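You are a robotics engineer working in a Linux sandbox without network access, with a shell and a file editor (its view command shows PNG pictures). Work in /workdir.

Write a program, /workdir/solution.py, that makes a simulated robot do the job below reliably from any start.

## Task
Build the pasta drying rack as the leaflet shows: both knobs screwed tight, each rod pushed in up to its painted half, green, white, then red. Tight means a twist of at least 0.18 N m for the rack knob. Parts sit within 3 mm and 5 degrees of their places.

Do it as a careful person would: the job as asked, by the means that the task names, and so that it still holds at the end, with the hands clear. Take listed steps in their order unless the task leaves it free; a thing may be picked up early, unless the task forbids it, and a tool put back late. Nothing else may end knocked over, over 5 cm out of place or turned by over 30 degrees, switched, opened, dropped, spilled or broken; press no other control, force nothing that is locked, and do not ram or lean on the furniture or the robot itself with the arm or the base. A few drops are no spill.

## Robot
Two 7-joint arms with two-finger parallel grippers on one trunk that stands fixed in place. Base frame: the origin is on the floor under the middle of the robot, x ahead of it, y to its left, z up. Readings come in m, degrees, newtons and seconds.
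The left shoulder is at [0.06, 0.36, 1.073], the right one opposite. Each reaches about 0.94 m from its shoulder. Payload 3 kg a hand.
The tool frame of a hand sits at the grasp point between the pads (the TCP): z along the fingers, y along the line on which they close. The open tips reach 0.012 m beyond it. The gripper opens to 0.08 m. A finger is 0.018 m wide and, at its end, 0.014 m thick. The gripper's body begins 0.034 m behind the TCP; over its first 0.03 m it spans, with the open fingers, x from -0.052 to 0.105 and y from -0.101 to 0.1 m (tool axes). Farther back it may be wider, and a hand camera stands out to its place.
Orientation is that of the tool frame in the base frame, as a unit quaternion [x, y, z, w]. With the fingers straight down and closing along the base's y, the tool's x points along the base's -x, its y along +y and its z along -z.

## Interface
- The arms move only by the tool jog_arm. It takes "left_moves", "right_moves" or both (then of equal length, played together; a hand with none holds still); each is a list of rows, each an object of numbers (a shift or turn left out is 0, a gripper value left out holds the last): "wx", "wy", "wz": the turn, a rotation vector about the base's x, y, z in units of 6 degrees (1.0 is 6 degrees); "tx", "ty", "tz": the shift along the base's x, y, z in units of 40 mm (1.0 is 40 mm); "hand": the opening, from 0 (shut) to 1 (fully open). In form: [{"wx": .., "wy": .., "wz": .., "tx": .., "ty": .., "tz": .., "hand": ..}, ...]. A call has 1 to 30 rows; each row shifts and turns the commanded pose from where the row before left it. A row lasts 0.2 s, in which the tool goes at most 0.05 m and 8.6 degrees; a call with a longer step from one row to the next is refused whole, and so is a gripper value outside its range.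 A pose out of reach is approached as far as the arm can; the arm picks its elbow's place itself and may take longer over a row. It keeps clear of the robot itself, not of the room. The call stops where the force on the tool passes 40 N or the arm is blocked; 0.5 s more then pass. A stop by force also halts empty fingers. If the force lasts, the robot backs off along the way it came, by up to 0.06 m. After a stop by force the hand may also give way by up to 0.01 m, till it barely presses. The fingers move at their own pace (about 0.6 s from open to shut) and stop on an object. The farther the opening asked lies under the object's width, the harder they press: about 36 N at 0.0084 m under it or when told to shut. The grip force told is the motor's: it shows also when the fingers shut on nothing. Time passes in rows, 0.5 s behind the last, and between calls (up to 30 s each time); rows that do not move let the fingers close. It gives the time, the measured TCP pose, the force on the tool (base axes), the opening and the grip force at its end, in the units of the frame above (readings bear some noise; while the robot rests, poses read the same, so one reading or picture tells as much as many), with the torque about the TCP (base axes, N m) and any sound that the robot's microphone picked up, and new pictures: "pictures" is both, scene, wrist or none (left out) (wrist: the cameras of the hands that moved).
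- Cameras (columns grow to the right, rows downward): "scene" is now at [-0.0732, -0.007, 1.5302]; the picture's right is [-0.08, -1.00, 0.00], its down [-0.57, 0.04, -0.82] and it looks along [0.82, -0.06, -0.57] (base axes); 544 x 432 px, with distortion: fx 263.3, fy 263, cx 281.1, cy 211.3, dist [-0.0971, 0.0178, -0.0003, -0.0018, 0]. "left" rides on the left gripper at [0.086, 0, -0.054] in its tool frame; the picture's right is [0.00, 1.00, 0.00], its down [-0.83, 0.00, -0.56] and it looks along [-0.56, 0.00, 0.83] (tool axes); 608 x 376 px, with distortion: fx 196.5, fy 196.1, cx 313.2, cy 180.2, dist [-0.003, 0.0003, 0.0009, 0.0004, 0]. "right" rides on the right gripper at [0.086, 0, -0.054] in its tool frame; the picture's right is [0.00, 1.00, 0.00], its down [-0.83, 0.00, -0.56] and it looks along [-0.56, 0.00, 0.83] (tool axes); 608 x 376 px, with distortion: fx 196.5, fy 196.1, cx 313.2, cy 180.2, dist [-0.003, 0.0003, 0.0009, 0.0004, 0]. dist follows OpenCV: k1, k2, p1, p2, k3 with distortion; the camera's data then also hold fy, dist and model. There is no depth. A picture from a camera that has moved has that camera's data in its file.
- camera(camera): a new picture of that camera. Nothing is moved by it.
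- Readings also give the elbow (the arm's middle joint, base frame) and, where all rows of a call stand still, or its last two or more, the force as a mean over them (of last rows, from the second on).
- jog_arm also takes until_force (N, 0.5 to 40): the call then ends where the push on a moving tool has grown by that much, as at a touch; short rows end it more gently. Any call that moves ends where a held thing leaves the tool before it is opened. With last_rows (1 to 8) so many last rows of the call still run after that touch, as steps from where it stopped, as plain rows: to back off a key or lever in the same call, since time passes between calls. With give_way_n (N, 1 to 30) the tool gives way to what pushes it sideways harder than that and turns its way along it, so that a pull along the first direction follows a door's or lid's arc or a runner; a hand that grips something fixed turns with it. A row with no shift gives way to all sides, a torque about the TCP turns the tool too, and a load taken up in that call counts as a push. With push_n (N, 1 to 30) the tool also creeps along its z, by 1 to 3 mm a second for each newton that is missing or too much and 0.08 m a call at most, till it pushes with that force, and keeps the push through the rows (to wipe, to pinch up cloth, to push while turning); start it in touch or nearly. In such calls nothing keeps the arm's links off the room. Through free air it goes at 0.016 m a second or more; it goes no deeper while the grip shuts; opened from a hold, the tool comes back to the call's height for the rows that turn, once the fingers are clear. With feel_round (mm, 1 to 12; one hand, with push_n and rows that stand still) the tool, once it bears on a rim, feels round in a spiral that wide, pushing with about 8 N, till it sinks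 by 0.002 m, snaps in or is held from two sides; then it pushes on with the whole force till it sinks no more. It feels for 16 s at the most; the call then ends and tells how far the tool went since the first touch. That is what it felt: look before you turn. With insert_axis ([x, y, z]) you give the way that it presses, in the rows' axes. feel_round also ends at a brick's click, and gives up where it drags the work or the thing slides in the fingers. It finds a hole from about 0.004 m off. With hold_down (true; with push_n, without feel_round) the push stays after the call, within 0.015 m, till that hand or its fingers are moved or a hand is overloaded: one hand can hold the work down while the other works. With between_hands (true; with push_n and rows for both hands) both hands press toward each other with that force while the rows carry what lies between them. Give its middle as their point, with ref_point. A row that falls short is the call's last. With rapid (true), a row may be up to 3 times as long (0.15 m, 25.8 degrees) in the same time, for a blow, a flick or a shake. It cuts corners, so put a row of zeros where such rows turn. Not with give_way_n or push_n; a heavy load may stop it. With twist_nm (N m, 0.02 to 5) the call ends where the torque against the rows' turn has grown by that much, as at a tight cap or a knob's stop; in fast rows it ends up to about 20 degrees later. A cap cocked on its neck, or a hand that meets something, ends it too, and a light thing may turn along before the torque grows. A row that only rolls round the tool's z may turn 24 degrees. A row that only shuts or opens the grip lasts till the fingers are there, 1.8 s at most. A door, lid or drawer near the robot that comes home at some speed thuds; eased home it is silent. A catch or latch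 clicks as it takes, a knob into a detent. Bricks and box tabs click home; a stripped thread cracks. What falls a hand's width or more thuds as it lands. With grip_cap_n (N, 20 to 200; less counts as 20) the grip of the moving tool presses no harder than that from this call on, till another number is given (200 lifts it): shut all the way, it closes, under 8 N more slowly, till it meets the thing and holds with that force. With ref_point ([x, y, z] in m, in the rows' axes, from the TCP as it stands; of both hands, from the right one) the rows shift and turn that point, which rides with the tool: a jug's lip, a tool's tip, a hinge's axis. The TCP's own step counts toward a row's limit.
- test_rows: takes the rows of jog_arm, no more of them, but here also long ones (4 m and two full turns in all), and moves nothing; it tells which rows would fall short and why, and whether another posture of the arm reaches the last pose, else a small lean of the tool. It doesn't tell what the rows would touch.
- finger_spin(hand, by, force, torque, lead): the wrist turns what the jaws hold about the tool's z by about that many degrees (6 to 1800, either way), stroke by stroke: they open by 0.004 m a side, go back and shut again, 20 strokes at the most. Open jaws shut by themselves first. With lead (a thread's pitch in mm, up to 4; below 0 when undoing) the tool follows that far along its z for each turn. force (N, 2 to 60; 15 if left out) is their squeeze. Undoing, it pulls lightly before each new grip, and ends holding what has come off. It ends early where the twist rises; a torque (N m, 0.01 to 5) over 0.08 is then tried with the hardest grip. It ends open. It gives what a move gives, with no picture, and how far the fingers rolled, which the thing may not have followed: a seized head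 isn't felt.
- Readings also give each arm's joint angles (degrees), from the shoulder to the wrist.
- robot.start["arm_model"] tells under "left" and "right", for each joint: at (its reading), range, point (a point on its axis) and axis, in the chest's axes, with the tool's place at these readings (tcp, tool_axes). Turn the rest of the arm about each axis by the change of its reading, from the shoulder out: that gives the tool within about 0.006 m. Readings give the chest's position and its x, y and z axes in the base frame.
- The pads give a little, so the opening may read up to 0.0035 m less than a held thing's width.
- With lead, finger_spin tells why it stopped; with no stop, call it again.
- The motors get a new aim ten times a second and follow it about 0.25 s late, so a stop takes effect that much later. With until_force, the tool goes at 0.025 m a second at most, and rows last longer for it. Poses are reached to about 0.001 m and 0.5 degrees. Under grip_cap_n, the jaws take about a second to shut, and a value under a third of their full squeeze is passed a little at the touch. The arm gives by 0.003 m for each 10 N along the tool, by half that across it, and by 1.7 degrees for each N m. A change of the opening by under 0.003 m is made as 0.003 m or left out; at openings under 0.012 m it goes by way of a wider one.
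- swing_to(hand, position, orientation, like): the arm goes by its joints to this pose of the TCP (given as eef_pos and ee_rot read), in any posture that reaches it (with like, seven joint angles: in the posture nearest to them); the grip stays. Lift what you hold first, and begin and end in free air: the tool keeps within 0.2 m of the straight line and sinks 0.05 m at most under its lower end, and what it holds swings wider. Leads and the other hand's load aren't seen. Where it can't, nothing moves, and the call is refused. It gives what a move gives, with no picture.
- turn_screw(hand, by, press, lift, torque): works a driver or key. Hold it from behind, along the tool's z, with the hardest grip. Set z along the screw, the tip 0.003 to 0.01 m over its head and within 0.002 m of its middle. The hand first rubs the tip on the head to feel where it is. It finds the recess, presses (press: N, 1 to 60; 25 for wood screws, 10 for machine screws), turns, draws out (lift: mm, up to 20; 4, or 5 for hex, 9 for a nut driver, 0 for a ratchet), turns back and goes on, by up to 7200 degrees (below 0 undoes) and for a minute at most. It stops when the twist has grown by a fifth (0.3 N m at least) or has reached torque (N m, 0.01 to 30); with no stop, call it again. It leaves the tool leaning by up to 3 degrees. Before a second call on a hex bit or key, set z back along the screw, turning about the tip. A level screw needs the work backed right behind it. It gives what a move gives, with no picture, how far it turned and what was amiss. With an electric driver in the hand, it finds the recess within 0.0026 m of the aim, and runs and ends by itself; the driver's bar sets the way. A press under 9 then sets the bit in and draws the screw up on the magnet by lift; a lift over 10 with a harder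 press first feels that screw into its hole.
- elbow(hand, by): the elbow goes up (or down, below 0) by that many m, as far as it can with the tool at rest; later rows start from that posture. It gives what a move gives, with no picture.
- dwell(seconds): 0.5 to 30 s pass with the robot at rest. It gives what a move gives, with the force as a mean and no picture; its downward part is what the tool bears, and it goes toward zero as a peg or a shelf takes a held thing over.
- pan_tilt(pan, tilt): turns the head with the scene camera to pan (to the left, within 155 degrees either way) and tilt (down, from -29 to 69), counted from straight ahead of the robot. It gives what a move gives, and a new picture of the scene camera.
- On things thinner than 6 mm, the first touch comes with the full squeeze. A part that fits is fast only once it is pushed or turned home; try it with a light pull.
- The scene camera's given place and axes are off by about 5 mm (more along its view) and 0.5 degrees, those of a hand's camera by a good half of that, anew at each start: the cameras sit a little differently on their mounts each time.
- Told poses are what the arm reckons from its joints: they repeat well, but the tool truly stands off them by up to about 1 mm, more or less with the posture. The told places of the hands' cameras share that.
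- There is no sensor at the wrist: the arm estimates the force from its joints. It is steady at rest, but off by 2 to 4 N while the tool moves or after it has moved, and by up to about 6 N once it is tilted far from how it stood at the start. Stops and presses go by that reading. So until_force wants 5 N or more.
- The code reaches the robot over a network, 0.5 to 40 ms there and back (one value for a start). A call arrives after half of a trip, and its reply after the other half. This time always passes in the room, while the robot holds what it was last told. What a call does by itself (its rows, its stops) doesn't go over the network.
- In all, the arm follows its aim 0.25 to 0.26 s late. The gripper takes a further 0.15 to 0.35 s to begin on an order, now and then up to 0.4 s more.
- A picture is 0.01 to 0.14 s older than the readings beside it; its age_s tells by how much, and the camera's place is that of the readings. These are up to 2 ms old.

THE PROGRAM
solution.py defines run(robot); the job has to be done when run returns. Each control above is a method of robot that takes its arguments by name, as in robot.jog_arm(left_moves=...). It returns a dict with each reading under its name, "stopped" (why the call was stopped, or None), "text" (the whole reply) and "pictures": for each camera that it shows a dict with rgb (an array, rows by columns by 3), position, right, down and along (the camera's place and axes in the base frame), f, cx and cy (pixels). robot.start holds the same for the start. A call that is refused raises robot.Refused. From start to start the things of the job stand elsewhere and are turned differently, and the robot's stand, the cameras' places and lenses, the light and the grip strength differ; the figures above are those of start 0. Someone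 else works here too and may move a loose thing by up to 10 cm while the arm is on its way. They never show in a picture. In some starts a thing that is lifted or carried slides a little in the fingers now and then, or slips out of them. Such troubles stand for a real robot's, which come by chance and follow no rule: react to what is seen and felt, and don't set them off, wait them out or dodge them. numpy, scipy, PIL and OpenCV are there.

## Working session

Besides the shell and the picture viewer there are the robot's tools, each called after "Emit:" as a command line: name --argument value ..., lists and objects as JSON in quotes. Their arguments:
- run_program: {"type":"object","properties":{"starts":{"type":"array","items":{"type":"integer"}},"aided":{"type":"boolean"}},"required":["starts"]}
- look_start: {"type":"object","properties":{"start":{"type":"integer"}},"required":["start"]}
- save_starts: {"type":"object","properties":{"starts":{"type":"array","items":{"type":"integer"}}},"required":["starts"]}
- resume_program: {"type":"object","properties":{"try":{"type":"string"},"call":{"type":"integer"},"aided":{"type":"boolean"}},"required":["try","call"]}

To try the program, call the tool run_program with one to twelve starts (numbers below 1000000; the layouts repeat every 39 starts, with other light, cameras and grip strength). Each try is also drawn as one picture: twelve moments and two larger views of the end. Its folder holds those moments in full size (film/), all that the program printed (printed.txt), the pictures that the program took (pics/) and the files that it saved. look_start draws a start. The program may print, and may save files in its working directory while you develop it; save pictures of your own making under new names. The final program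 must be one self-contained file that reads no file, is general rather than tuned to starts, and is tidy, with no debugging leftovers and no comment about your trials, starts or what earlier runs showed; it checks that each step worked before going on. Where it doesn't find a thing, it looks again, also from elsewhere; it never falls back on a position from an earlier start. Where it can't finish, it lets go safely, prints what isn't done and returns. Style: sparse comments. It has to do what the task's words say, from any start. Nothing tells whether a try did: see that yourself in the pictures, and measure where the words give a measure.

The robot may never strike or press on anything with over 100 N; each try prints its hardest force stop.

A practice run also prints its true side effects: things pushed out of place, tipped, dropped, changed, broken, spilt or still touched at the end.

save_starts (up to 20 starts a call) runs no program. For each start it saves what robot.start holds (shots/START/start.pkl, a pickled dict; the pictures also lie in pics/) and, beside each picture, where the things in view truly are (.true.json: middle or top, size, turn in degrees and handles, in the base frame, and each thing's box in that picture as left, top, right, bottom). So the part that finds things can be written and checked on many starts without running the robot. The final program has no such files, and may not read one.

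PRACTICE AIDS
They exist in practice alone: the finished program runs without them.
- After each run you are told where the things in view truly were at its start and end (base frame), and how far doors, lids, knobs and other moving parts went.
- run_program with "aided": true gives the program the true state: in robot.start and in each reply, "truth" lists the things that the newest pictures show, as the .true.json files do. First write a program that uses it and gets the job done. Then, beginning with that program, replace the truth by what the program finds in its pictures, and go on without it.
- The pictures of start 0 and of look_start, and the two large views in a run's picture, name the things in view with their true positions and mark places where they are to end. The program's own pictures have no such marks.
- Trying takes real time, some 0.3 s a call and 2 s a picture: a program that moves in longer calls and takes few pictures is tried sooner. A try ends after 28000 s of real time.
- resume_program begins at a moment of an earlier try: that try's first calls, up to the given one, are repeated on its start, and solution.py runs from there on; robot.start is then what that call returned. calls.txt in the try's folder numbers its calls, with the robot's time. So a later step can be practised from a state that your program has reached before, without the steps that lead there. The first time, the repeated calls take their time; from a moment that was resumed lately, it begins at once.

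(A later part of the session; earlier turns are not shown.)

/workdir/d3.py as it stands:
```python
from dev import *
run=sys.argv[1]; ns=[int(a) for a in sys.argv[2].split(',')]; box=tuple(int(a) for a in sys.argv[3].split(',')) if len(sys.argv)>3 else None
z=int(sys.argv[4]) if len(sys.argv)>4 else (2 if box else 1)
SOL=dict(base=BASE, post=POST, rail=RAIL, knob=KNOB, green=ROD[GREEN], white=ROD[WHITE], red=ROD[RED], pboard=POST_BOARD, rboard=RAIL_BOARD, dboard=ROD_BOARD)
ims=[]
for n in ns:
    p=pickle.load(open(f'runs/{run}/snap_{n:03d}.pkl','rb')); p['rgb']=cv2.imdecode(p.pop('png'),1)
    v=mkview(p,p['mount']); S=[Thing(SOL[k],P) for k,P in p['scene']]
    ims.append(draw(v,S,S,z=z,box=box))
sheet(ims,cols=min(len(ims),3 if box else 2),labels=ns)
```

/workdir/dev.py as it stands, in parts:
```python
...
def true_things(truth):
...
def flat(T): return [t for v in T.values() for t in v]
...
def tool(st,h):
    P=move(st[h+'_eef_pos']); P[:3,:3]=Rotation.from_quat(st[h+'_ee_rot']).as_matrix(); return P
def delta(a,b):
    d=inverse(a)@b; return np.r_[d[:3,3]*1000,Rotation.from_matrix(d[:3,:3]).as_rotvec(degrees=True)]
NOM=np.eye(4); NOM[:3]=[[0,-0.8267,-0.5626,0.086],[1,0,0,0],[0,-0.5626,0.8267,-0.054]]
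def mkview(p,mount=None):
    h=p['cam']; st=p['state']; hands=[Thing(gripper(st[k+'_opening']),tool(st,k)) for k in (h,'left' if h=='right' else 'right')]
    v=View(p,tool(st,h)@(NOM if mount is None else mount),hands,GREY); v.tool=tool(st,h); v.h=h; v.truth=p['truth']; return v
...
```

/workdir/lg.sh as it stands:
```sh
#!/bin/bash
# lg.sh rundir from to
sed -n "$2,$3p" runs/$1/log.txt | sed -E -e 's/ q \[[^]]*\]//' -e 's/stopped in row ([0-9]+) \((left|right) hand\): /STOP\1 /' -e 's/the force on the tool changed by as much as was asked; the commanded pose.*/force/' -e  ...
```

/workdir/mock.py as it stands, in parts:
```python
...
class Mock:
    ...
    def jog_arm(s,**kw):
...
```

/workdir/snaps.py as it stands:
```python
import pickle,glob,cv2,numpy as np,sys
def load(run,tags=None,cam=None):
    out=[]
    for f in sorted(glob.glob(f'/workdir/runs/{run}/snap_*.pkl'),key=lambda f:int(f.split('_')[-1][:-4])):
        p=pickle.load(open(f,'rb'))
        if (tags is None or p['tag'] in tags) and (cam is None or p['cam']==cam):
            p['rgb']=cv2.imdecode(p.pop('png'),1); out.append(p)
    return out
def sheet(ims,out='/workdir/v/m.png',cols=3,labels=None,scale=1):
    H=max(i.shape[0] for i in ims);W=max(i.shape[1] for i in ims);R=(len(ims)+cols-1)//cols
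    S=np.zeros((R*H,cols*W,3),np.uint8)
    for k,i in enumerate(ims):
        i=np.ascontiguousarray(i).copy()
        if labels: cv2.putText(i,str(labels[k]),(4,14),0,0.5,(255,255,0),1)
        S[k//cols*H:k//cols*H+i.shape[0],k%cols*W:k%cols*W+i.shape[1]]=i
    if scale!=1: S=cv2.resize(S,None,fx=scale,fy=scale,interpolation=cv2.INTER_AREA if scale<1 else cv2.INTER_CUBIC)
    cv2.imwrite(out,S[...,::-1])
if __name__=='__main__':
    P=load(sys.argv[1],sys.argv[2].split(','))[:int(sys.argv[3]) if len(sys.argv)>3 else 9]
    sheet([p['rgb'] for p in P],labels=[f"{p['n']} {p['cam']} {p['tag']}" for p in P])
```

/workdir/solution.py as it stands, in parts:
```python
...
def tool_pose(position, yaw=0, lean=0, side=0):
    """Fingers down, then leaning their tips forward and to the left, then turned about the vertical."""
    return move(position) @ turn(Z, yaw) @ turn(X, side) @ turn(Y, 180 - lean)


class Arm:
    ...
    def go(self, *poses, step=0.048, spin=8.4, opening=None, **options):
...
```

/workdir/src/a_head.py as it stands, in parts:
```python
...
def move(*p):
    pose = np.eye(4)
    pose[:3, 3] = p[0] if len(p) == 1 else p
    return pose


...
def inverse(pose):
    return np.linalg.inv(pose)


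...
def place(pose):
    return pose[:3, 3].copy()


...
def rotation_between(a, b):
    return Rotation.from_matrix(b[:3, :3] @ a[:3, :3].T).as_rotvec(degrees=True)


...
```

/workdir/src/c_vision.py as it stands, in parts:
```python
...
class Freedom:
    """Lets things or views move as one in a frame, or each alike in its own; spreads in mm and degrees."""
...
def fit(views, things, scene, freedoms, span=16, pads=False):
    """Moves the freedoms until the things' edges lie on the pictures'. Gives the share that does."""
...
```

```bash
cd /workdir && ./lg.sh 013_start28 1 75 150 | grep -v "draw_base_near \["
```

```text
1 t2 r survey [561.1 -249.0 1099.8] e [1.1 1.0 -0.2] [0.0 -0.2 -0.1] F [-1 -1 2] Tz -0.02 o80.0 
2 t4 l survey [599.6 201.0 1101.3] e [-0.4 1.0 1.3] [0.1 0.0 -0.1] F [-2 2 1] Tz -0.27 o80.0 
3 look left survey
4 look right survey
      fit 0.0s 0.74 
      fit 0.0s 0.66 
      fit 0.1s 0.95 base d4.1 err[2.0 -1.4] -0.2
      fit 0.2s 0.99 pboard d3.9 [788 503 760] -0.5
      fit 0.1s 0.85 dboard d5.2 err[-0.4 -2.1] -0.9
      fit 0.1s 0.93 rboard d6.1 err[1.6 -0.3] -0.4; rail d6.0 err[1.6 -0.3 0.0] -0.4
5 t8 l survey [711.9 301.4 1060.9] e [-0.1 -0.2 0.9] [0.2 0.0 0.1] F [-2 3 -0] Tz -0.32 o80.0 
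6 look left survey
7 t11 r survey [672.7 -77.8 1029.4] e [0.7 0.6 -0.6] [-0.0 0.0 -0.2] F [-3 -1 2] Tz -0.11 o80.0 
8 look right survey
9 t13 r survey [631.6 -178.2 999.0] e [-0.4 0.2 -1.0] [0.2 -0.2 -0.1] F [0 1 1] Tz 0.04 o80.0 
10 look right survey
11 t16 l survey [702.3 211.2 1021.2] e [0.3 -0.4 1.2] [0.2 -0.1 0.1] F [-2 4 2] Tz -0.09 o80.0 
12 look left survey
      fit 0.1s 0.59 dboard d2.6 err[-0.8 -0.5] -1.2
      fit 2.6s 0.92 base d3.1 err[-0.3 -0.1] 0.0; pboard d4.0 err[0.0 0.7] -0.1; dboard d3.3 err[-0.3 -1.3] -0.5; rboard d3.2 err[-0.2 0.5] -0.0; rail
13 t21 r survey [480.0 -499.6 1099.4] e [0.0 0.4 -0.6] [0.3 -0.2 0.1] F [-2 0 -1] Tz -0.08 o80.0 
16 look left draw_base_near
      fit 0.1s 1.00 base d0.5 err[-0.4 -0.0] 0.1
23 look left draw_base_near
      fit 0.1s 1.00 base d4.8 err[0.0 0.6] 0.6
25 t45 l set_post/overview [661.4 302.9 1080.9] e [0.4 -0.7 0.9] [0.1 -0.0 0.2] F [-2 0 1] Tz -0.43 o55.9 
26 look left set_post/overview
      fit 0.1s 0.98 base d2.7 err[-2.4 0.9] 0.5
      fit 0.1s 0.97 pboard d1.7 err[-1.3 -0.2] -0.0
27 t47 l set_post [728.2 447.0 1064.4] e [0.5 -0.8 0.4] [-0.2 0.0 -0.2] F [-3 3 2] Tz -0.21 o39.8 
28 t48 l set_post/pick [787.5 447.2 1034.9] e [-0.2 -0.6 0.9] [-0.1 0.1 -0.1] F [-3 2 0] Tz -0.21 o39.8 
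29 look left set_post/pick
      fit 0.0s 1.00 post d1.6 err[0.0 -0.5 0.5] 0.9
30 t49 l set_post/pick [788.1 448.3 984.3] e [-0.2 0.2 1.0] [-0.1 -0.1 0.1] F [-3 2 0] Tz -0.25 o39.8 
31 t50 l set_post/pick [788.1 448.2 984.4] e [-0.2 0.1 1.1] [-0.1 -0.1 0.1] F [-3 2 0] Tz -0.25 o7.4 
32 t52 l set_post [788.0 447.2 1059.0] e [-0.3 -0.9 0.7] [-0.1 0.0 0.1] F [-4 1 -2] Tz -0.35 o7.4 
33 look left set_post
      fit 0.0s 0.95 post d1.0 err[-0.6 -0.0 0.5] 0.4
34 t53 l set_post [756.8 378.0 1051.0] e [-0.2 0.2 1.5] [0.2 0.1 0.1] F [-2 1 0] Tz -0.24 o7.4 
35 t55 l put_down/measure [820.9 44.7 1045.9] e [-0.4 0.4 1.6] [0.2 -0.0 0.1] F [-2 2 0] Tz -0.15 o7.4 
36 look left put_down/measure
      fit 0.0s 0.99 post d3.2 err[-1.4 1.1 0.6] 1.4
      fit 0.0s 0.99 base d1.6 err[0.1 0.7] 0.6
37 t56 l put_down/measure [835.8 43.7 1029.6] e [-0.3 -0.3 0.7] [0.0 0.1 0.2] F [-2 1 -2] Tz -0.13 o7.4 
38 t57 l set_post/put_down [850.7 43.3 1018.5] e [-0.4 -0.7 1.6] [0.1 0.0 0.3] F [-3 -0 -1] Tz -0.19 o7.4 
39 t59 l set_post/put_down [851.0 43.3 1006.0] e [-0.1 -0.7 37.7] [0.1 0.0 0.3] F [-2 -0 1] Tz -0.11 o7.4 STOP6 force
40 t60 l set_post/put_down [850.9 43.3 1015.6] e [-0.2 -0.7 -1.3] [0.1 0.1 0.3] F [-2 1 0] Tz -0.16 o7.4 
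41 t61 l put_down/measure [817.9 44.4 1044.2] e [-0.3 0.1 -0.3] [-0.1 0.0 -0.1] F [-1 1 0] Tz -0.45 o7.4 
42 look left put_down/measure
      fit 0.1s 0.99 post d0.6 err[-0.6 0.9 -0.3] 1.1 tilt1
      fit 0.0s 1.00 base d2.9 err[1.5 -1.1] 0.5
43 t62 l put_down/measure [836.6 43.2 1029.2] e [-0.2 -0.1 -0.6] [0.0 0.2 -0.2] F [-3 1 -0] Tz -0.13 o7.4 
44 t62 l set_post/put_down [851.0 43.2 1017.5] e [-0.8 -0.1 -0.5] [0.1 0.1 0.2] F [-2 1 0] Tz -0.06 o7.4 
45 t64 l set_post/put_down [851.9 42.7 1006.0] e [0.1 -0.6 35.6] [0.1 0.1 0.2] F [-3 2 2] Tz -0.14 o7.4 STOP5 force
46 t65 l set_post/put_down [852.0 43.0 1017.7] e [0.2 -0.3 -0.3] [0.1 0.1 0.2] F [-0 2 0] Tz -0.18 o7.4 
47 t66 l put_down/measure [819.0 43.6 1043.5] e [0.2 0.3 -1.6] [0.1 0.2 0.2] F [-1 1 -0] Tz -0.29 o7.4 
48 look left put_down/measure
      fit 0.0s 0.99 post d1.6 err[0.1 0.1 -0.1] 2.5 tilt1
      fit 0.0s 0.92 base d4.9 err[-3.0 1.6] 0.9
49 t67 l put_down/measure [833.4 44.7 1029.5] e [-0.3 -0.3 -1.0] [0.0 -0.0 -0.1] F [-2 2 -2] Tz -0.27 o7.4 
50 t68 l set_post/put_down [851.7 44.4 1017.8] e [-0.1 -0.7 -0.9] [0.0 -0.1 -0.2] F [-2 0 -0] Tz -0.19 o7.4 
51 t69 l set_post/put_down [852.0 44.1 1005.7] e [0.2 -1.0 34.8] [-0.1 -0.1 -0.2] F [-2 -1 3] Tz -0.1 o7.4 STOP5 force
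52 t70 l set_post/put_down [851.9 44.6 1018.7] e [0.1 -0.5 0.0] [0.0 -0.1 -0.2] F [-4 1 0] Tz -0.11 o7.4 
53 t71 l put_down/measure [816.1 45.9 1043.8] e [-0.1 0.6 -1.7] [0.1 -0.0 0.3] F [-2 0 -1] Tz -0.14 o7.4 
54 look left put_down/measure
      fit 0.0s 0.99 post d1.6 err[0.3 -0.5 -0.2] 3.2 tilt1
```

```bash
cd /workdir && python3 d3.py 013_start28 36,42,48 230,60,400,300 3; python3 -c "
from snaps import *
for p in load('013_start28')[:22]:
    if p['n']>20: print(p['n'],p['state']['left_eef_pos'],[(t['name'][-4:],t['centre'],t['yaw'],t['tilt']) for t in p['truth'] if t['name'] in('rack post','pasta rack base') and t['centre'][1]<0.3])
"; sed -n '75,97p' runs/013_start28/log.txt | grep STOP\\\|stopped | cut -c1-100; grep stopped runs/013_start28/log.txt | cut -c1-60 | tail -18
```

```text
23 [0.828, 0.3029, 0.8989] [('base', [0.851, 0.183, 0.779], -90.0, 0)]
26 [0.6614, 0.3029, 1.0809] [('base', [0.851, 0.183, 0.779], -90.0, 0)]
29 [0.7875, 0.4472, 1.0349] [('base', [0.851, 0.183, 0.779], -90.0, 0)]
33 [0.788, 0.4472, 1.059] [('base', [0.851, 0.183, 0.779], -90.0, 0)]
36 [0.8209, 0.0447, 1.0459] [('post', [0.822, 0.044, 0.952], -91.0, 0), ('base', [0.851, 0.183, 0.779], -90.0, 0)]
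42 [0.8179, 0.0444, 1.0442] [('post', [0.82, 0.043, 0.951], -91.0, 1), ('base', [0.851, 0.183, 0.779], -90.0, 0)]
48 [0.819, 0.0436, 1.0435] [('post', [0.821, 0.043, 0.95], -92.0, 1), ('base', [0.851, 0.183, 0.779], -90.0, 0)]
54 [0.8161, 0.0459, 1.0438] [('post', [0.818, 0.046, 0.95], -92.0, 1), ('base', [0.851, 0.183, 0.779], -90.0, 0)]
60 [0.8142, 0.0467, 1.0427] [('post', [0.816, 0.046, 0.949], -92.0, 0), ('base', [0.851, 0.183, 0.779], -90.0, 0)]
66 [0.8142, 0.0469, 1.0433] [('post', [0.817, 0.047, 0.95], -93.0, 1), ('base', [0.851, 0.183, 0.779], -90.0, 0)]
77 [0.8117, 0.0462, 1.044] [('post', [0.814, 0.045, 0.951], -94.0, 1), ('base', [0.851, 0.183, 0.779], -90.0, 0)]
83 [0.8147, 0.0451, 1.0445] [('post', [0.817, 0.044, 0.951], -94.0, 1), ('base', [0.851, 0.183, 0.779], -90.0, 0)]
89 [0.8102, 0.0467, 1.0468] [('post', [0.813, 0.046, 0.953], -93.0, 1), ('base', [0.851, 0.183, 0.779], -90.0, 0)]
95 [0.8125, 0.0454, 1.0436] [('post', [0.815, 0.045, 0.95], -94.0, 1), ('base', [0.851, 0.183, 0.779], -90.0, 0)]
101 [0.8088, 0.0493, 1.0448] [('post', [0.812, 0.049, 0.951], -93.0, 1), ('base', [0.851, 0.183, 0.779], -90.0, 0)]
57 t74 l set_post/put_down [845.2 45.8 1006.1] e [0.3 -0.5 35.6] [0.1 0.1 0.3] F [-1 3 3] Tz -0.19 o
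63 t79 l set_post/put_down [847.8 48.6 1006.1] e [0.2 -0.7 35.9] [0.2 0.2 -0.0] F [-3 2 1] Tz -0.17 
69 t84 l set_post/put_down [847.2 43.5 1002.5] e [0.6 -0.2 30.6] [0.1 -0.2 0.4] F [-2 1 2] Tz -0.12 
80 t100 l set_post/put_down [849.0 45.3 1002.7] e [-0.4 -0.3
86 t105 l set_post/put_down [846.3 45.9 1002.2] e [0.1 -1.2 
92 t110 l set_post/put_down [851.4 44.5 1006.0] e [-0.2 -0.6
98 t116 l set_post/put_down [840.3 48.4 1005.9] e [-1.5 -0.1
104 t121 l set_post/put_down [844.9 51.1 1005.8] e [-0.4 -0.
110 t126 l set_post/put_down [847.4 41.2 1005.8] e [-0.4 -0.
121 t142 l set_post/put_down [848.2 44.4 1002.3] e [-1.0 -0.
127 t147 l set_post/put_down [845.6 46.4 1002.1] e [-0.1 -0.
133 t152 l set_post/put_down [848.6 45.8 1002.8] e [-0.9 -0.
139 t158 l set_post/put_down [842.4 46.5 1006.0] e [-0.6 -0.
145 t162 l set_post/put_down [847.1 49.3 1005.9] e [-0.7 0.2
151 t168 l set_post/put_down [847.3 43.5 1002.2] e [-0.4 0.2
162 t185 l set_post/put_down [846.5 44.7 1002.1] e [-1.2 0.1
168 t190 l set_post/put_down [844.8 45.2 1001.9] e [-1.6 0.0
174 t196 l set_post/put_down [851.1 44.6 1005.5] e [-1.4 0.7
180 t202 l set_post/put_down [846.1 44.8 1002.2] e [-0.5 1.0
186 t207 l set_post/put_down [845.6 50.1 1005.9] e [-1.2 0.3
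192 t213 l set_post/put_down [847.8 41.2 1005.3] e [-0.8 0.4
```

View /workdir/v/m.png

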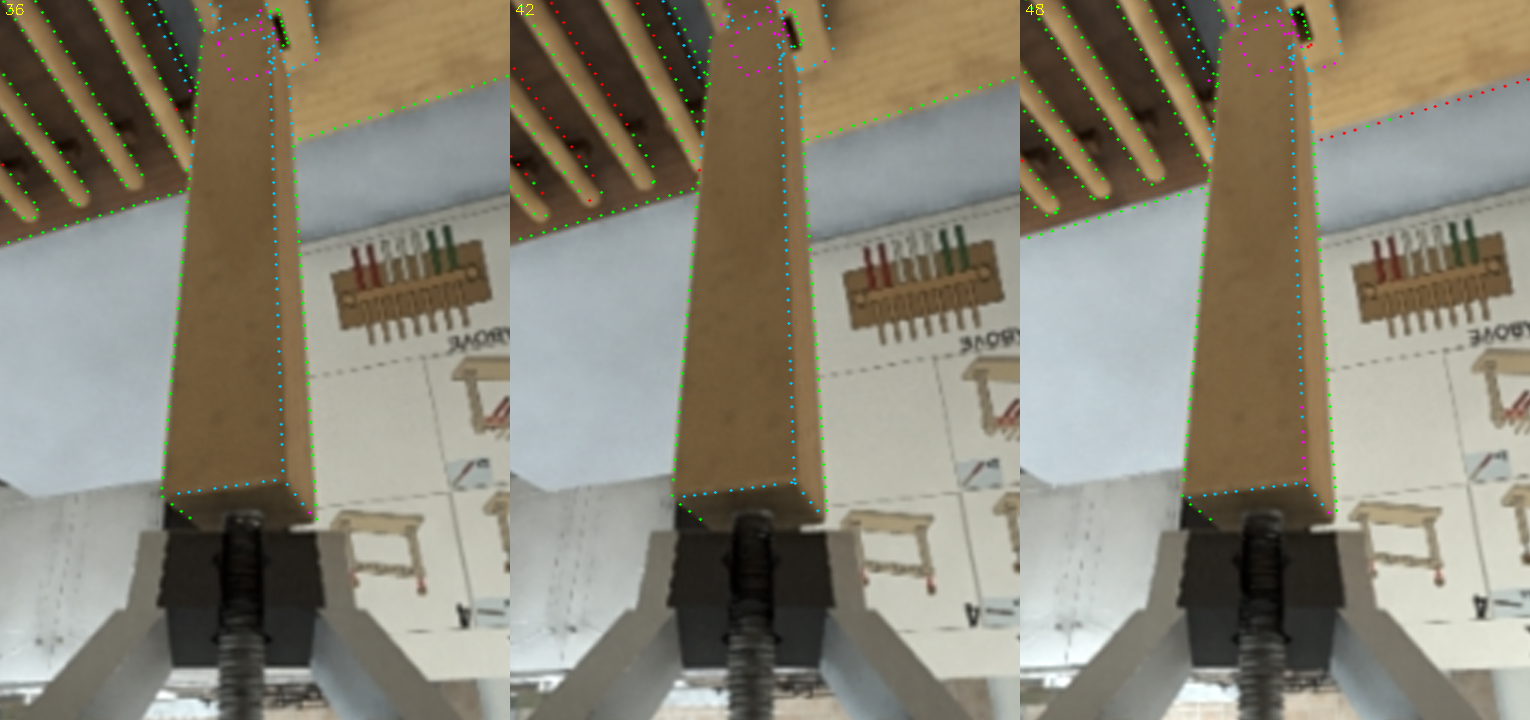

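```bash
cd /workdir && cat > d4.py <<'E'
from dev import *
for run in sys.argv[1:]:
  P=load(run); print(P[0].keys())
  for p in P[:24]:
    if p['cam']!='left': continue
    C=move(p['position']); C[:3,:3]=np.array([p['right'],p['down'],p['along']]).T
    t=tool(p['state'],p['cam']); M=inverse(t)@C
    v=mkview(p,p['mount']); T=true_things(p['truth']); th=[x for k in ('base','post board','rail board','rod board') for x in T.get(k,[])]
    b=v.pose; s=fit([v],th,flat(T),[Freedom([v],(0.01,0.01,0.01,.5,.5,.3))],8)
    print(p['n'],p['tag'][:18].ljust(18),'age',p.get('age_s'),'told',delta(NOM,M),'world',(place(C)-place(t@NOM))*1000,'fit %.2f'%s,delta(b,v.pose)[3:])
E
python3 d4.py 013_start28
```

```text
dict_keys(['position', 'right', 'down', 'along', 'f', 'cx', 'cy', 'fy', 'dist', 'model', 'age_s', 'cam', 'tag', 'n', 'truth', 'state', 'mount', 'scene', 'rgb'])
3 survey             age 0.09 told [ 1.13 -1.32  1.76  0.12 -0.02 -0.01] world [-0.1   1.14 -2.2 ] fit 0.82 [ 0.15 -0.18 -0.05]
6 survey             age 0.083 told [-0.86 -1.4   1.38  0.01 -0.06 -0.04] world [-0.64 -0.57 -1.97] fit 0.99 [ 0.1   0.2  -0.25]
12 survey             age 0.097 told [1.58 0.09 2.29 0.13 0.09 0.04] world [ 0.05  2.3  -1.57] fit 0.98 [ 0.26  0.23 -0.38]
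16 draw_base_near     age 0.077 told [-0.97  1.36  2.8  -0.01 -0.07  0.05] world [-2.21  0.96 -2.19] fit 0.99 [ 0.15 -0.05  0.1 ]
23 draw_base_near     age 0.079 told [-0.88  1.56  3.18 -0.01 -0.02  0.05] world [-2.51  0.89 -2.49] fit 0.92 [-0.01  0.01  0.2 ]
26 set_post/overview  age 0.08 told [ 1.35 -0.78  1.46  0.11 -0.07  0.04] world [ 0.83  1.35 -1.43] fit 0.98 [-0.18 -0.06  0.01]
29 set_post/pick      age 0.074 told [ 0.54 -0.44  1.15  0.08 -0.02  0.02] world [ 0.85  0.26 -1.01] fit 0.97 [0.04 0.06 0.11]
33 set_post           age 0.097 told [ 0.85 -0.78  1.22  0.12 -0.07  0.06] world [ 0.83  0.61 -1.32] fit 0.98 [-0.11 -0.    0.28]
36 put_down/measure   age 0.085 told [ 0.17 -0.52  1.21  0.15  0.02  0.  ] world [ 0.74 -0.07 -1.1 ] fit 0.97 [ 0.21 -0.35  0.35]
42 put_down/measure   age 0.088 told [ 0.3  -0.45  0.73  0.09  0.03  0.03] world [ 0.45  0.16 -0.77] fit 0.91 [0.46 0.06 0.35]
48 put_down/measure   age 0.074 told [ 0.8  -0.68  1.25  0.15  0.01  0.04] world [ 0.91  0.54 -1.24] fit 0.99 [-0.33 -0.24  0.36]
54 put_down/measure   age 0.087 told [ 0.95 -0.57  1.18  0.15 -0.09  0.01] world [ 0.95  0.69 -1.11] fit 0.97 [-0.49 -0.34  0.25]
60 put_down/measure   age 0.073 told [ 0.62 -0.83  1.31  0.09 -0.12  0.  ] world [ 0.82  0.39 -1.41] fit 0.99 [-0.32 -0.38  0.34]
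66 put_down/measure   age 0.079 told [ 0.67 -0.71  1.39  0.12 -0.03  0.05] world [ 0.98  0.39 -1.34] fit 0.98 [-0.61 -0.24  0.28]
77 put_down/measure   age 0.071 told [ 0.78 -0.58  1.15  0.06 -0.12  0.03] world [ 0.87  0.52 -1.11] fit 0.95 [ 0.13 -0.22  0.14]
83 put_down/measure   age 0.087 told [ 0.55 -0.81  1.14  0.13 -0.05  0.09] world [ 0.68  0.35 -1.3 ] fit 0.98 [-0.56 -0.27  0.34]
89 put_down/measure   age 0.09 told [ 0.47 -0.78  1.29  0.18 -0.04  0.02] world [ 0.8   0.23 -1.35] fit 0.98 [ 0.08 -0.28  0.37]
95 put_down/measure   age 0.097 told [ 0.37 -0.84  1.09  0.15 -0.03 -0.11] world [ 0.57  0.21 -1.29] fit 0.95 [-0.88 -0.37  0.17]
101 put_down/measure   age 0.103 told [ 0.32 -1.    1.31  0.13 -0.05 -0.11] world [ 0.65  0.13 -1.54] fit 0.97 [-0.63 -0.26  0.16]
107 put_down/measure   age 0.086 told [-0.01 -0.94  1.19  0.06  0.06 -0.02] world [ 0.49 -0.17 -1.42] fit 0.99 [-0.01 -0.18  0.33]
118 put_down/measure   age 0.084 told [ 0.4  -0.51  1.23  0.03 -0.1   0.04] world [ 0.87  0.14 -1.09] fit 0.94 [ 0.33 -0.06  0.42]
```

```bash
cd /workdir && cat src/[a-d]_*.py > solution.py && cat >> solution.py <<'E'

import pickle, time
class J:
    def __init__(s, robot): s.robot, s.state = robot, robot.start; s.arms = [Arm(s, 'left', 1), Arm(s, 'right', -1)]
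def run(robot):
    j = J(robot); a = j.arms[0]; out = []
    P = tool_pose((0.82, 0.044, 1.045), -20, 22)
    a.go(tool_pose((0.7, 0.1, 1.08), -20, 22))
    for k, (d, step, still) in enumerate((((0.033, 0, -0.028), 0.048, 0), ((-0.1, 0.1, 0.0), 0.048, 0), ((0.033, 0, -0.028), 0.048, 2), ((-0.1, 0.1, 0.0), 0.048, 2), ((0.033, 0, -0.028), 0.01, 0))):
        a.go(move(d) @ P)
        rows = a.rows([P], step) + [{'tx': 0}] * still
        r = robot.jog_arm(left_moves=rows, pictures='wrist'); j.state = r
        seq = [('jog', r['t'], a.pose, r['pictures']['left'])]
        c = robot.camera(camera='left'); seq.append(('cam', c.get('t'), a.pose, c['pictures']['left']))
        if k == 0: print(list(c.keys()))
        for i in range(2):
            j.state = r = robot.dwell(seconds=0.5); c = robot.camera(camera='left'); seq.append(('dwell', r['t'], a.pose, c['pictures']['left']))
        out.append((P, seq))
    pickle.dump(out, open('out.pkl', 'wb'))
E
```

```text
(no output)
```

Emit:
run_program --starts '[28]' --aided true

```text
start 28: the program ran to its end; ended at 25 s after 36 calls; force stops 0; side effects: none; picture: runs/014_start28/film.png
truly, at the start (base frame, m): rack post middle [0.789, 0.448, 0.89], turned -90.0 degrees; rack post middle [0.861, 0.448, 0.89], turned -90.0 degrees; rack rail middle [0.732, 0.183, 0.797], turned -90.0 degrees; green drying rod middle [0.794, -0.056, 0.79], turned -89.0 degrees; green drying rod middle [0.796, -0.198, 0.79], turned -90.0 degrees; white drying rod middle [0.794, -0.02, 0.79], turned -89.0 degrees; white drying rod middle [0.795, -0.128, 0.79], turned -89.0 degrees; white drying rod middle [0.796, -0.236, 0.79], turned -89.0 degrees; red drying rod middle [0.795, -0.092, 0.79], turned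 -89.0 degrees; red drying rod middle [0.795, -0.164, 0.79], turned -89.0 degrees; rack knob middle [0.71, 0.528, 0.807], turned -90.0 degrees; rack knob middle [0.71, 0.448, 0.807], turned -90.0 degrees; rod board middle [0.795, -0.127, 0.774], turned -89.0 degrees; rail board middle [0.732, 0.183, 0.771], turned -90.0 degrees
truly, at the end (base frame, m): rack rail middle [0.732, 0.183, 0.797], turned -90.0 degrees; green drying rod middle [0.794, -0.056, 0.79], turned -89.0 degrees; green drying rod middle [0.796, -0.198, 0.79], turned -90.0 degrees; white drying rod middle [0.794, -0.02, 0.79], turned -89.0 degrees; white drying rod middle [0.795, -0.128, 0.79], turned -89.0 degrees; white drying rod middle [0.796, -0.236, 0.79], turned -89.0 degrees; red drying rod middle [0.795, -0.092, 0.79], turned -89.0 degrees; red drying rod middle [0.795, -0.164, 0.79], turned -89.0 degrees; rack knob middle [0.71, 0.448, 0.807], turned -90.0 degrees; pasta rack base middle [0.87, 0.183, 0.779], turned -90.0 degrees; rail board middle [0.732, 0.183, 0.771], turned -90.0 degrees; rod board middle [0.795, -0.127, 0.774], turned -89.0 degrees; pasta rack leaflet middle [1.111, 0.184, 0.893], turned -90.0 degrees
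['stopped', 'text', 'taken', 'truth', 'pictures']
```

```bash
cd /workdir && cat > d5.py <<'E'
from dev import *
out=pickle.load(open('runs/014_start28/out.pkl','rb'))
for P,seq in out:
    ref=seq[-1]; g=lambda p:cv2.cvtColor(p['rgb'],cv2.COLOR_RGB2GRAY).astype(np.float32)[10:200,150:470]
    C=lambda p:np.array(p['position'])
    for tag,t,pose,p in seq:
        W=np.eye(2,3,dtype=np.float32); cc,W=cv2.findTransformECC(g(ref[3]),g(p),W,cv2.MOTION_TRANSLATION,(3,100,1e-6),None,3)
        print(tag.ljust(6),t,'age',p['age_s'],'e',(place(pose)-place(P))*1000,rotation_between(P,pose),'cam',(C(p)-C(ref[3]))*1000,'px',W[:,2])
    print()
E
python3 d5.py
```

```text
jog    3.8 age 0.08 e [ 0.1  0.3 -1.7] [ 0.16 -0.15  0.33] cam [ 0.  -0.2 -2.1] px [ 1.12 -1.4 ]
cam    None age 0.1 e [ 0.1  0.3 -1.7] [ 0.16 -0.15  0.33] cam [ 0.1  0.  -2.1] px [ 1.09 -1.41]
dwell  4.8 age 0.097 e [ 0.   0.7 -0.2] [ 0.07 -0.13  0.2 ] cam [0. 0. 0.] px [-0.   -0.01]
dwell  5.8 age 0.085 e [ 0.   0.7 -0.2] [ 0.07 -0.13  0.2 ] cam [0. 0. 0.] px [0. 0.]

jog    8.2 age 0.076 e [-0.4  0.6 -0.1] [0.21 0.1  0.34] cam [-0.2 -0.4  0.3] px [0.08 1.59]
cam    None age 0.086 e [-0.4  0.6 -0.1] [0.21 0.1  0.34] cam [-0.2 -0.4  0.3] px [0.09 1.6 ]
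dwell  9.3 age 0.073 e [-0.1  0.8  0.1] [ 0.07 -0.13  0.2 ] cam [0. 0. 0.] px [-0.02 -0.05]
dwell  10.3 age 0.094 e [-0.1  0.8  0.1] [ 0.07 -0.13  0.2 ] cam [0. 0. 0.] px [-0. -0.]

jog    12.3 age 0.095 e [-0.5  0.5 -0.4] [ 0.07 -0.13  0.2 ] cam [-0.1  0.1  0.1] px [ 0.38 -0.34]
cam    None age 0.071 e [-0.5  0.5 -0.4] [ 0.07 -0.13  0.2 ] cam [-0.1  0.1  0.1] px [ 0.16 -0.05]
dwell  13.3 age 0.092 e [-0.4  0.5 -0.6] [ 0.07 -0.13  0.2 ] cam [0. 0. 0.] px [-0.01  0.05]
dwell  14.3 age 0.103 e [-0.4  0.5 -0.5] [ 0.07 -0.13  0.2 ] cam [0. 0. 0.] px [0. 0.]

jog    18.5 age 0.098 e [ 0.   0.8 -0.1] [ 0.07 -0.13  0.2 ] cam [0.1 0.  0.2] px [-0.   -0.33]
cam    None age 0.075 e [ 0.   0.8 -0.1] [ 0.07 -0.13  0.2 ] cam [0.1 0.  0.2] px [-0.  -0.3]
dwell  19.5 age 0.085 e [-0.1  0.8 -0.4] [ 0.07 -0.13  0.2 ] cam [0. 0. 0.] px [-0.01  0.04]
dwell  20.5 age 0.073 e [-0.1  0.8 -0.3] [ 0.07 -0.13  0.2 ] cam [0. 0. 0.] px [-0. -0.]

jog    22.8 age 0.081 e [-0.8  0.5 -0.1] [ 0.05 -0.24  0.2 ] cam [-0.1 -0.1  0. ] px [ 0.18 -0.5 ]
cam    None age 0.101 e [-0.8  0.5 -0.1] [ 0.05 -0.24  0.2 ] cam [-0.1  0.  -0.1] px [ 0.18 -0.49]
dwell  23.8 age 0.088 e [-0.7  0.5 -0.3] [ 0.07 -0.13  0.2 ] cam [0. 0. 0.] px [0.01 0.01]
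dwell  24.8 age 0.075 e [-0.7  0.5 -0.3] [ 0.07 -0.13  0.2 ] cam [0. 0. 0.] px [-0. -0.]
```

```bash
cd /workdir
cat mock.py; python3 -c "
import json
for t in json.load(open('shots/0/pics/000_scene.true.json'))['things']: print(t['name'],t['size'],t['centre'])
" | sort -u -k1,3 | head -30
```

```text
from dev import *
import collections
def box(lo,hi,d=0.012):
    g=np.stack(np.meshgrid(*[np.linspace(a,b,max(2,int((b-a)/d)+1)) for a,b in zip(lo,hi)],indexing='ij'),-1).reshape(-1,3)
    return g[((g==lo)|(g==hi)).any(1)]
BODY=np.vstack([box((-.052,-.101,-.11),(.036,.101,-.034)),box((.036,-.03,-.085),(.105,.03,-.034)),box((-.05,-.05,-.26),(.05,.05,-.11),.02)])
def fingers(o): return np.vstack([box((-.009,min(s*o/2,s*(o/2+.014)),-.007),(.009,max(s*o/2,s*(o/2+.014)),.012),.006) for s in(-1,1)]+[box((-.009,min(s*(o/2+.008),s*(o/2+.03)),-.034),(.009,max(s*(o/2+.008),s*(o/2+.03)),-.022),.008) for s in(-1,1)])
def dist(t,P):
    L=apply(inverse(t.pose),P); d=9
    for s in t.solids:
        if norm(L-s.centre).min()>s.radius+0.03: continue
        d=min(d,(L@s.planes[:,:3].T+s.planes[:,3]).max(1).min())
    return d
def label(t):
    for k,v in dict(base=BASE,post=POST,rail=RAIL,knob=KNOB,g=ROD[GREEN],w=ROD[WHITE],r=ROD[RED],pb=POST_BOARD,rb=RAIL_BOARD,db=ROD_BOARD).items():
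        if t.solids is v: return k
class Mock:
    class Refused(Exception): pass
    def __init__(s,i):
        s.start=pickle.load(open(f'shots/{i}/start.pkl','rb')); s.st={k:v for k,v in s.start.items() if k!='pictures'}; s.t=0; s.pics=0; s.n=0
        s.P={h:tool(s.st,h) for h in('left','right')}; s.W={}
        s.T={}
        for c in ('scene','left','right'):
            for k,v in true_things(json.load(open(f'shots/{i}/pics/000_{c}.true.json'))['things']).items():
                if len(v)>len(s.T.get(k,[])): s.T[k]=v
    def where(s):
        f=sys._getframe(2);o=[]
        while f:
            if isinstance(f.f_locals.get('self'),Job) and f.f_code.co_name not in('attempt','build'): o.append('%s:%d'%(f.f_code.co_name,f.f_lineno))
            f=f.f_back
        return '<'.join(o[:2]) if o else 'end'
    def warn(s,k,v): s.W[k]=min(s.W.get(k,9),v)
    def jog_arm(s,**kw):
        h='left' if 'left_moves' in kw else 'right'; arm=getattr(s.job,h); rows=kw[h+'_moves']; assert 1<=len(rows)<=30; stop=None; w=s.where(); s.n+=1; s.t+=.5
        if 'until_force' in kw:
            tot=sum(np.array([r['tx'],r['ty'],r['tz']]) for r in rows)*0.04; tot-=unit(tot)*0.005
            rows=[dict(zip(('tx','ty','tz'),tot/0.04/len(rows)))]*len(rows); stop='asked'
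        for r in rows:
            d=np.array([r.get(k,0) for k in('tx','ty','tz')])*.04; a=np.array([r.get(k,0) for k in('wx','wy','wz')])*6; m=3 if kw.get('rapid') else 1
            assert norm(d)<=.05*m and norm(a)<=8.6*m,(w,r)
            s.t+=1.2 if len(r)==1 else .2
            P=s.P[h]; s.P[h]=P=move(place(P)+d)@turn(a)@move(-place(P))@P
            if 'hand' in r:
                o=r['hand']*.08
                if o==0:
                    t=min([t for t in s.job.scene if t not in s.job.boards],key=lambda t:dist(t,place(P)[None])); o=dict(base=.039,post=.0073,rail=.026,knob=.031).get(label(t),.014)
                s.st[h+'_opening']=o
            sp=arm.spare(P)
            if sp<0.004: s.warn((w,'reach'),sp)
            if not s.job.rods: continue
            B=apply(P,BODY); F=apply(P,fingers(s.st[h+'_opening']))
            if B[:,2].min()<TABLE+.012: s.warn((w,'table'),B[:,2].min()-TABLE)
            o='left' if h=='right' else 'right'
            dd=norm(B[::7,None]-apply(s.P[o],BODY[::7])).min()
            if dd<0.05: s.warn((w,'other hand'),dd)
            H=None
            if arm.held: H=apply(P@arm.grip,np.vstack([np.linspace(q.edges[:,0],q.edges[:,1],8).reshape(-1,3) for q in arm.held.solids]))
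            for t in s.job.scene:
                if t is arm.held: continue
                x=dist(t,B)
                if x<0.008: s.warn((w,'body',label(t)),x)
                x=dist(t,F)
                if x<0.002 and dist(t,place(P)[None])>0.003: s.warn((w,'finger',label(t)),x)
                if H is not None:
                    x=dist(t,H)
                    if x<0.006: s.warn((w,'held '+label(arm.held),label(t)),x)
        s.st=dict(s.st); s.st[h+'_eef_pos']=place(s.P[h]); s.st[h+'_ee_rot']=Rotation.from_matrix(s.P[h][:3,:3]).as_quat(); s.st['stopped']=stop; s.st['text']=stop or ''
        return s.st
def look(self): self.job.robot.pics+=1; return None
def mfit(views,things,scene,freedoms,*a,**k):
    if len(things)==1 and things[0].solids is KNOB and freedoms[0].spreads[2]==0.004 and freedoms[0].spreads[3]==0:
        k=things[0]; k.n=getattr(k,'n',0)+1; k.pose=raised(k.pose,THREAD_LENGTH/2*(1 if k.n==1 else -1))
    return 1.0
def mfind(self,views,g,*a):
    T=self.robot.T; rail=T['rail'][0].pose
    if g[0].solids is BASE: p=move(rail[0,3]+.138,rail[1,3],TABLE)
    elif g[0].solids is RAIL_BOARD: p=move(rail[0,3],rail[1,3],TABLE)
    elif g[0].solids is POST_BOARD: p=raised(min(T['post'],key=lambda t:t.pose[0,3]).pose,0)@move(-HOLDERS[0][0],-HOLDERS[0][1],0); p[2,3]=TABLE
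    else: p=sorted(T['white'],key=lambda t:t.pose[1,3])[1].pose.copy(); p=level(p); p[2,3]=TABLE
    carry_along(g,p); return True
def mread(self,views):
    self.rods=self.groups[2][1:]=[Thing(ROD[c],self.groups[2][0].pose@move(0,y,ROD_REST)) for c,y in zip((WHITE,GREEN,RED,WHITE,RED,GREEN,WHITE),CRADLES)]
G=Job.survey.__globals__; G['fit']=mfit; Arm.look=look; Job.find=mfind; Job.read_rods=mread; Job.keep_mounts=staticmethod(lambda s:None); Freedom.shift=lambda s,x:None
if __name__=='__main__':
    ALL=collections.defaultdict(list)
    for i in map(int,sys.argv[1:]):
        m=Mock(i); j=Job(m); m.job=j; j.build(); print('%d: %ds %dc %dp;'%(i,m.t,m.n,m.pics),end=' ',flush=True)
        for k,v in m.W.items(): ALL[k].append((round(v*1000),i))
    print()
    for k,v in sorted(ALL.items()): print(*k,len(v),sorted(v)[:3])
green drying rod [0.015, 0.015, 0.236] [0.715, -0.21, 0.79]
pasta rack base [0.34, 0.14, 0.038] [0.82, 0.033, 0.779]
post board [0.2, 0.22, 0.047] [0.735, 0.353, 0.783]
rack knob [0.032, 0.032, 0.027] [0.66, 0.378, 0.807]
rack post [0.024, 0.024, 0.229] [0.739, 0.298, 0.89]
rack rail [0.315, 0.026, 0.03] [0.682, 0.033, 0.797]
rail board [0.34, 0.07, 0.022] [0.682, 0.033, 0.771]
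red drying rod [0.015, 0.015, 0.236] [0.714, -0.246, 0.79]
rod board [0.242, 0.29, 0.028] [0.714, -0.281, 0.774]
white drying rod [0.015, 0.015, 0.236] [0.715, -0.174, 0.79]
```

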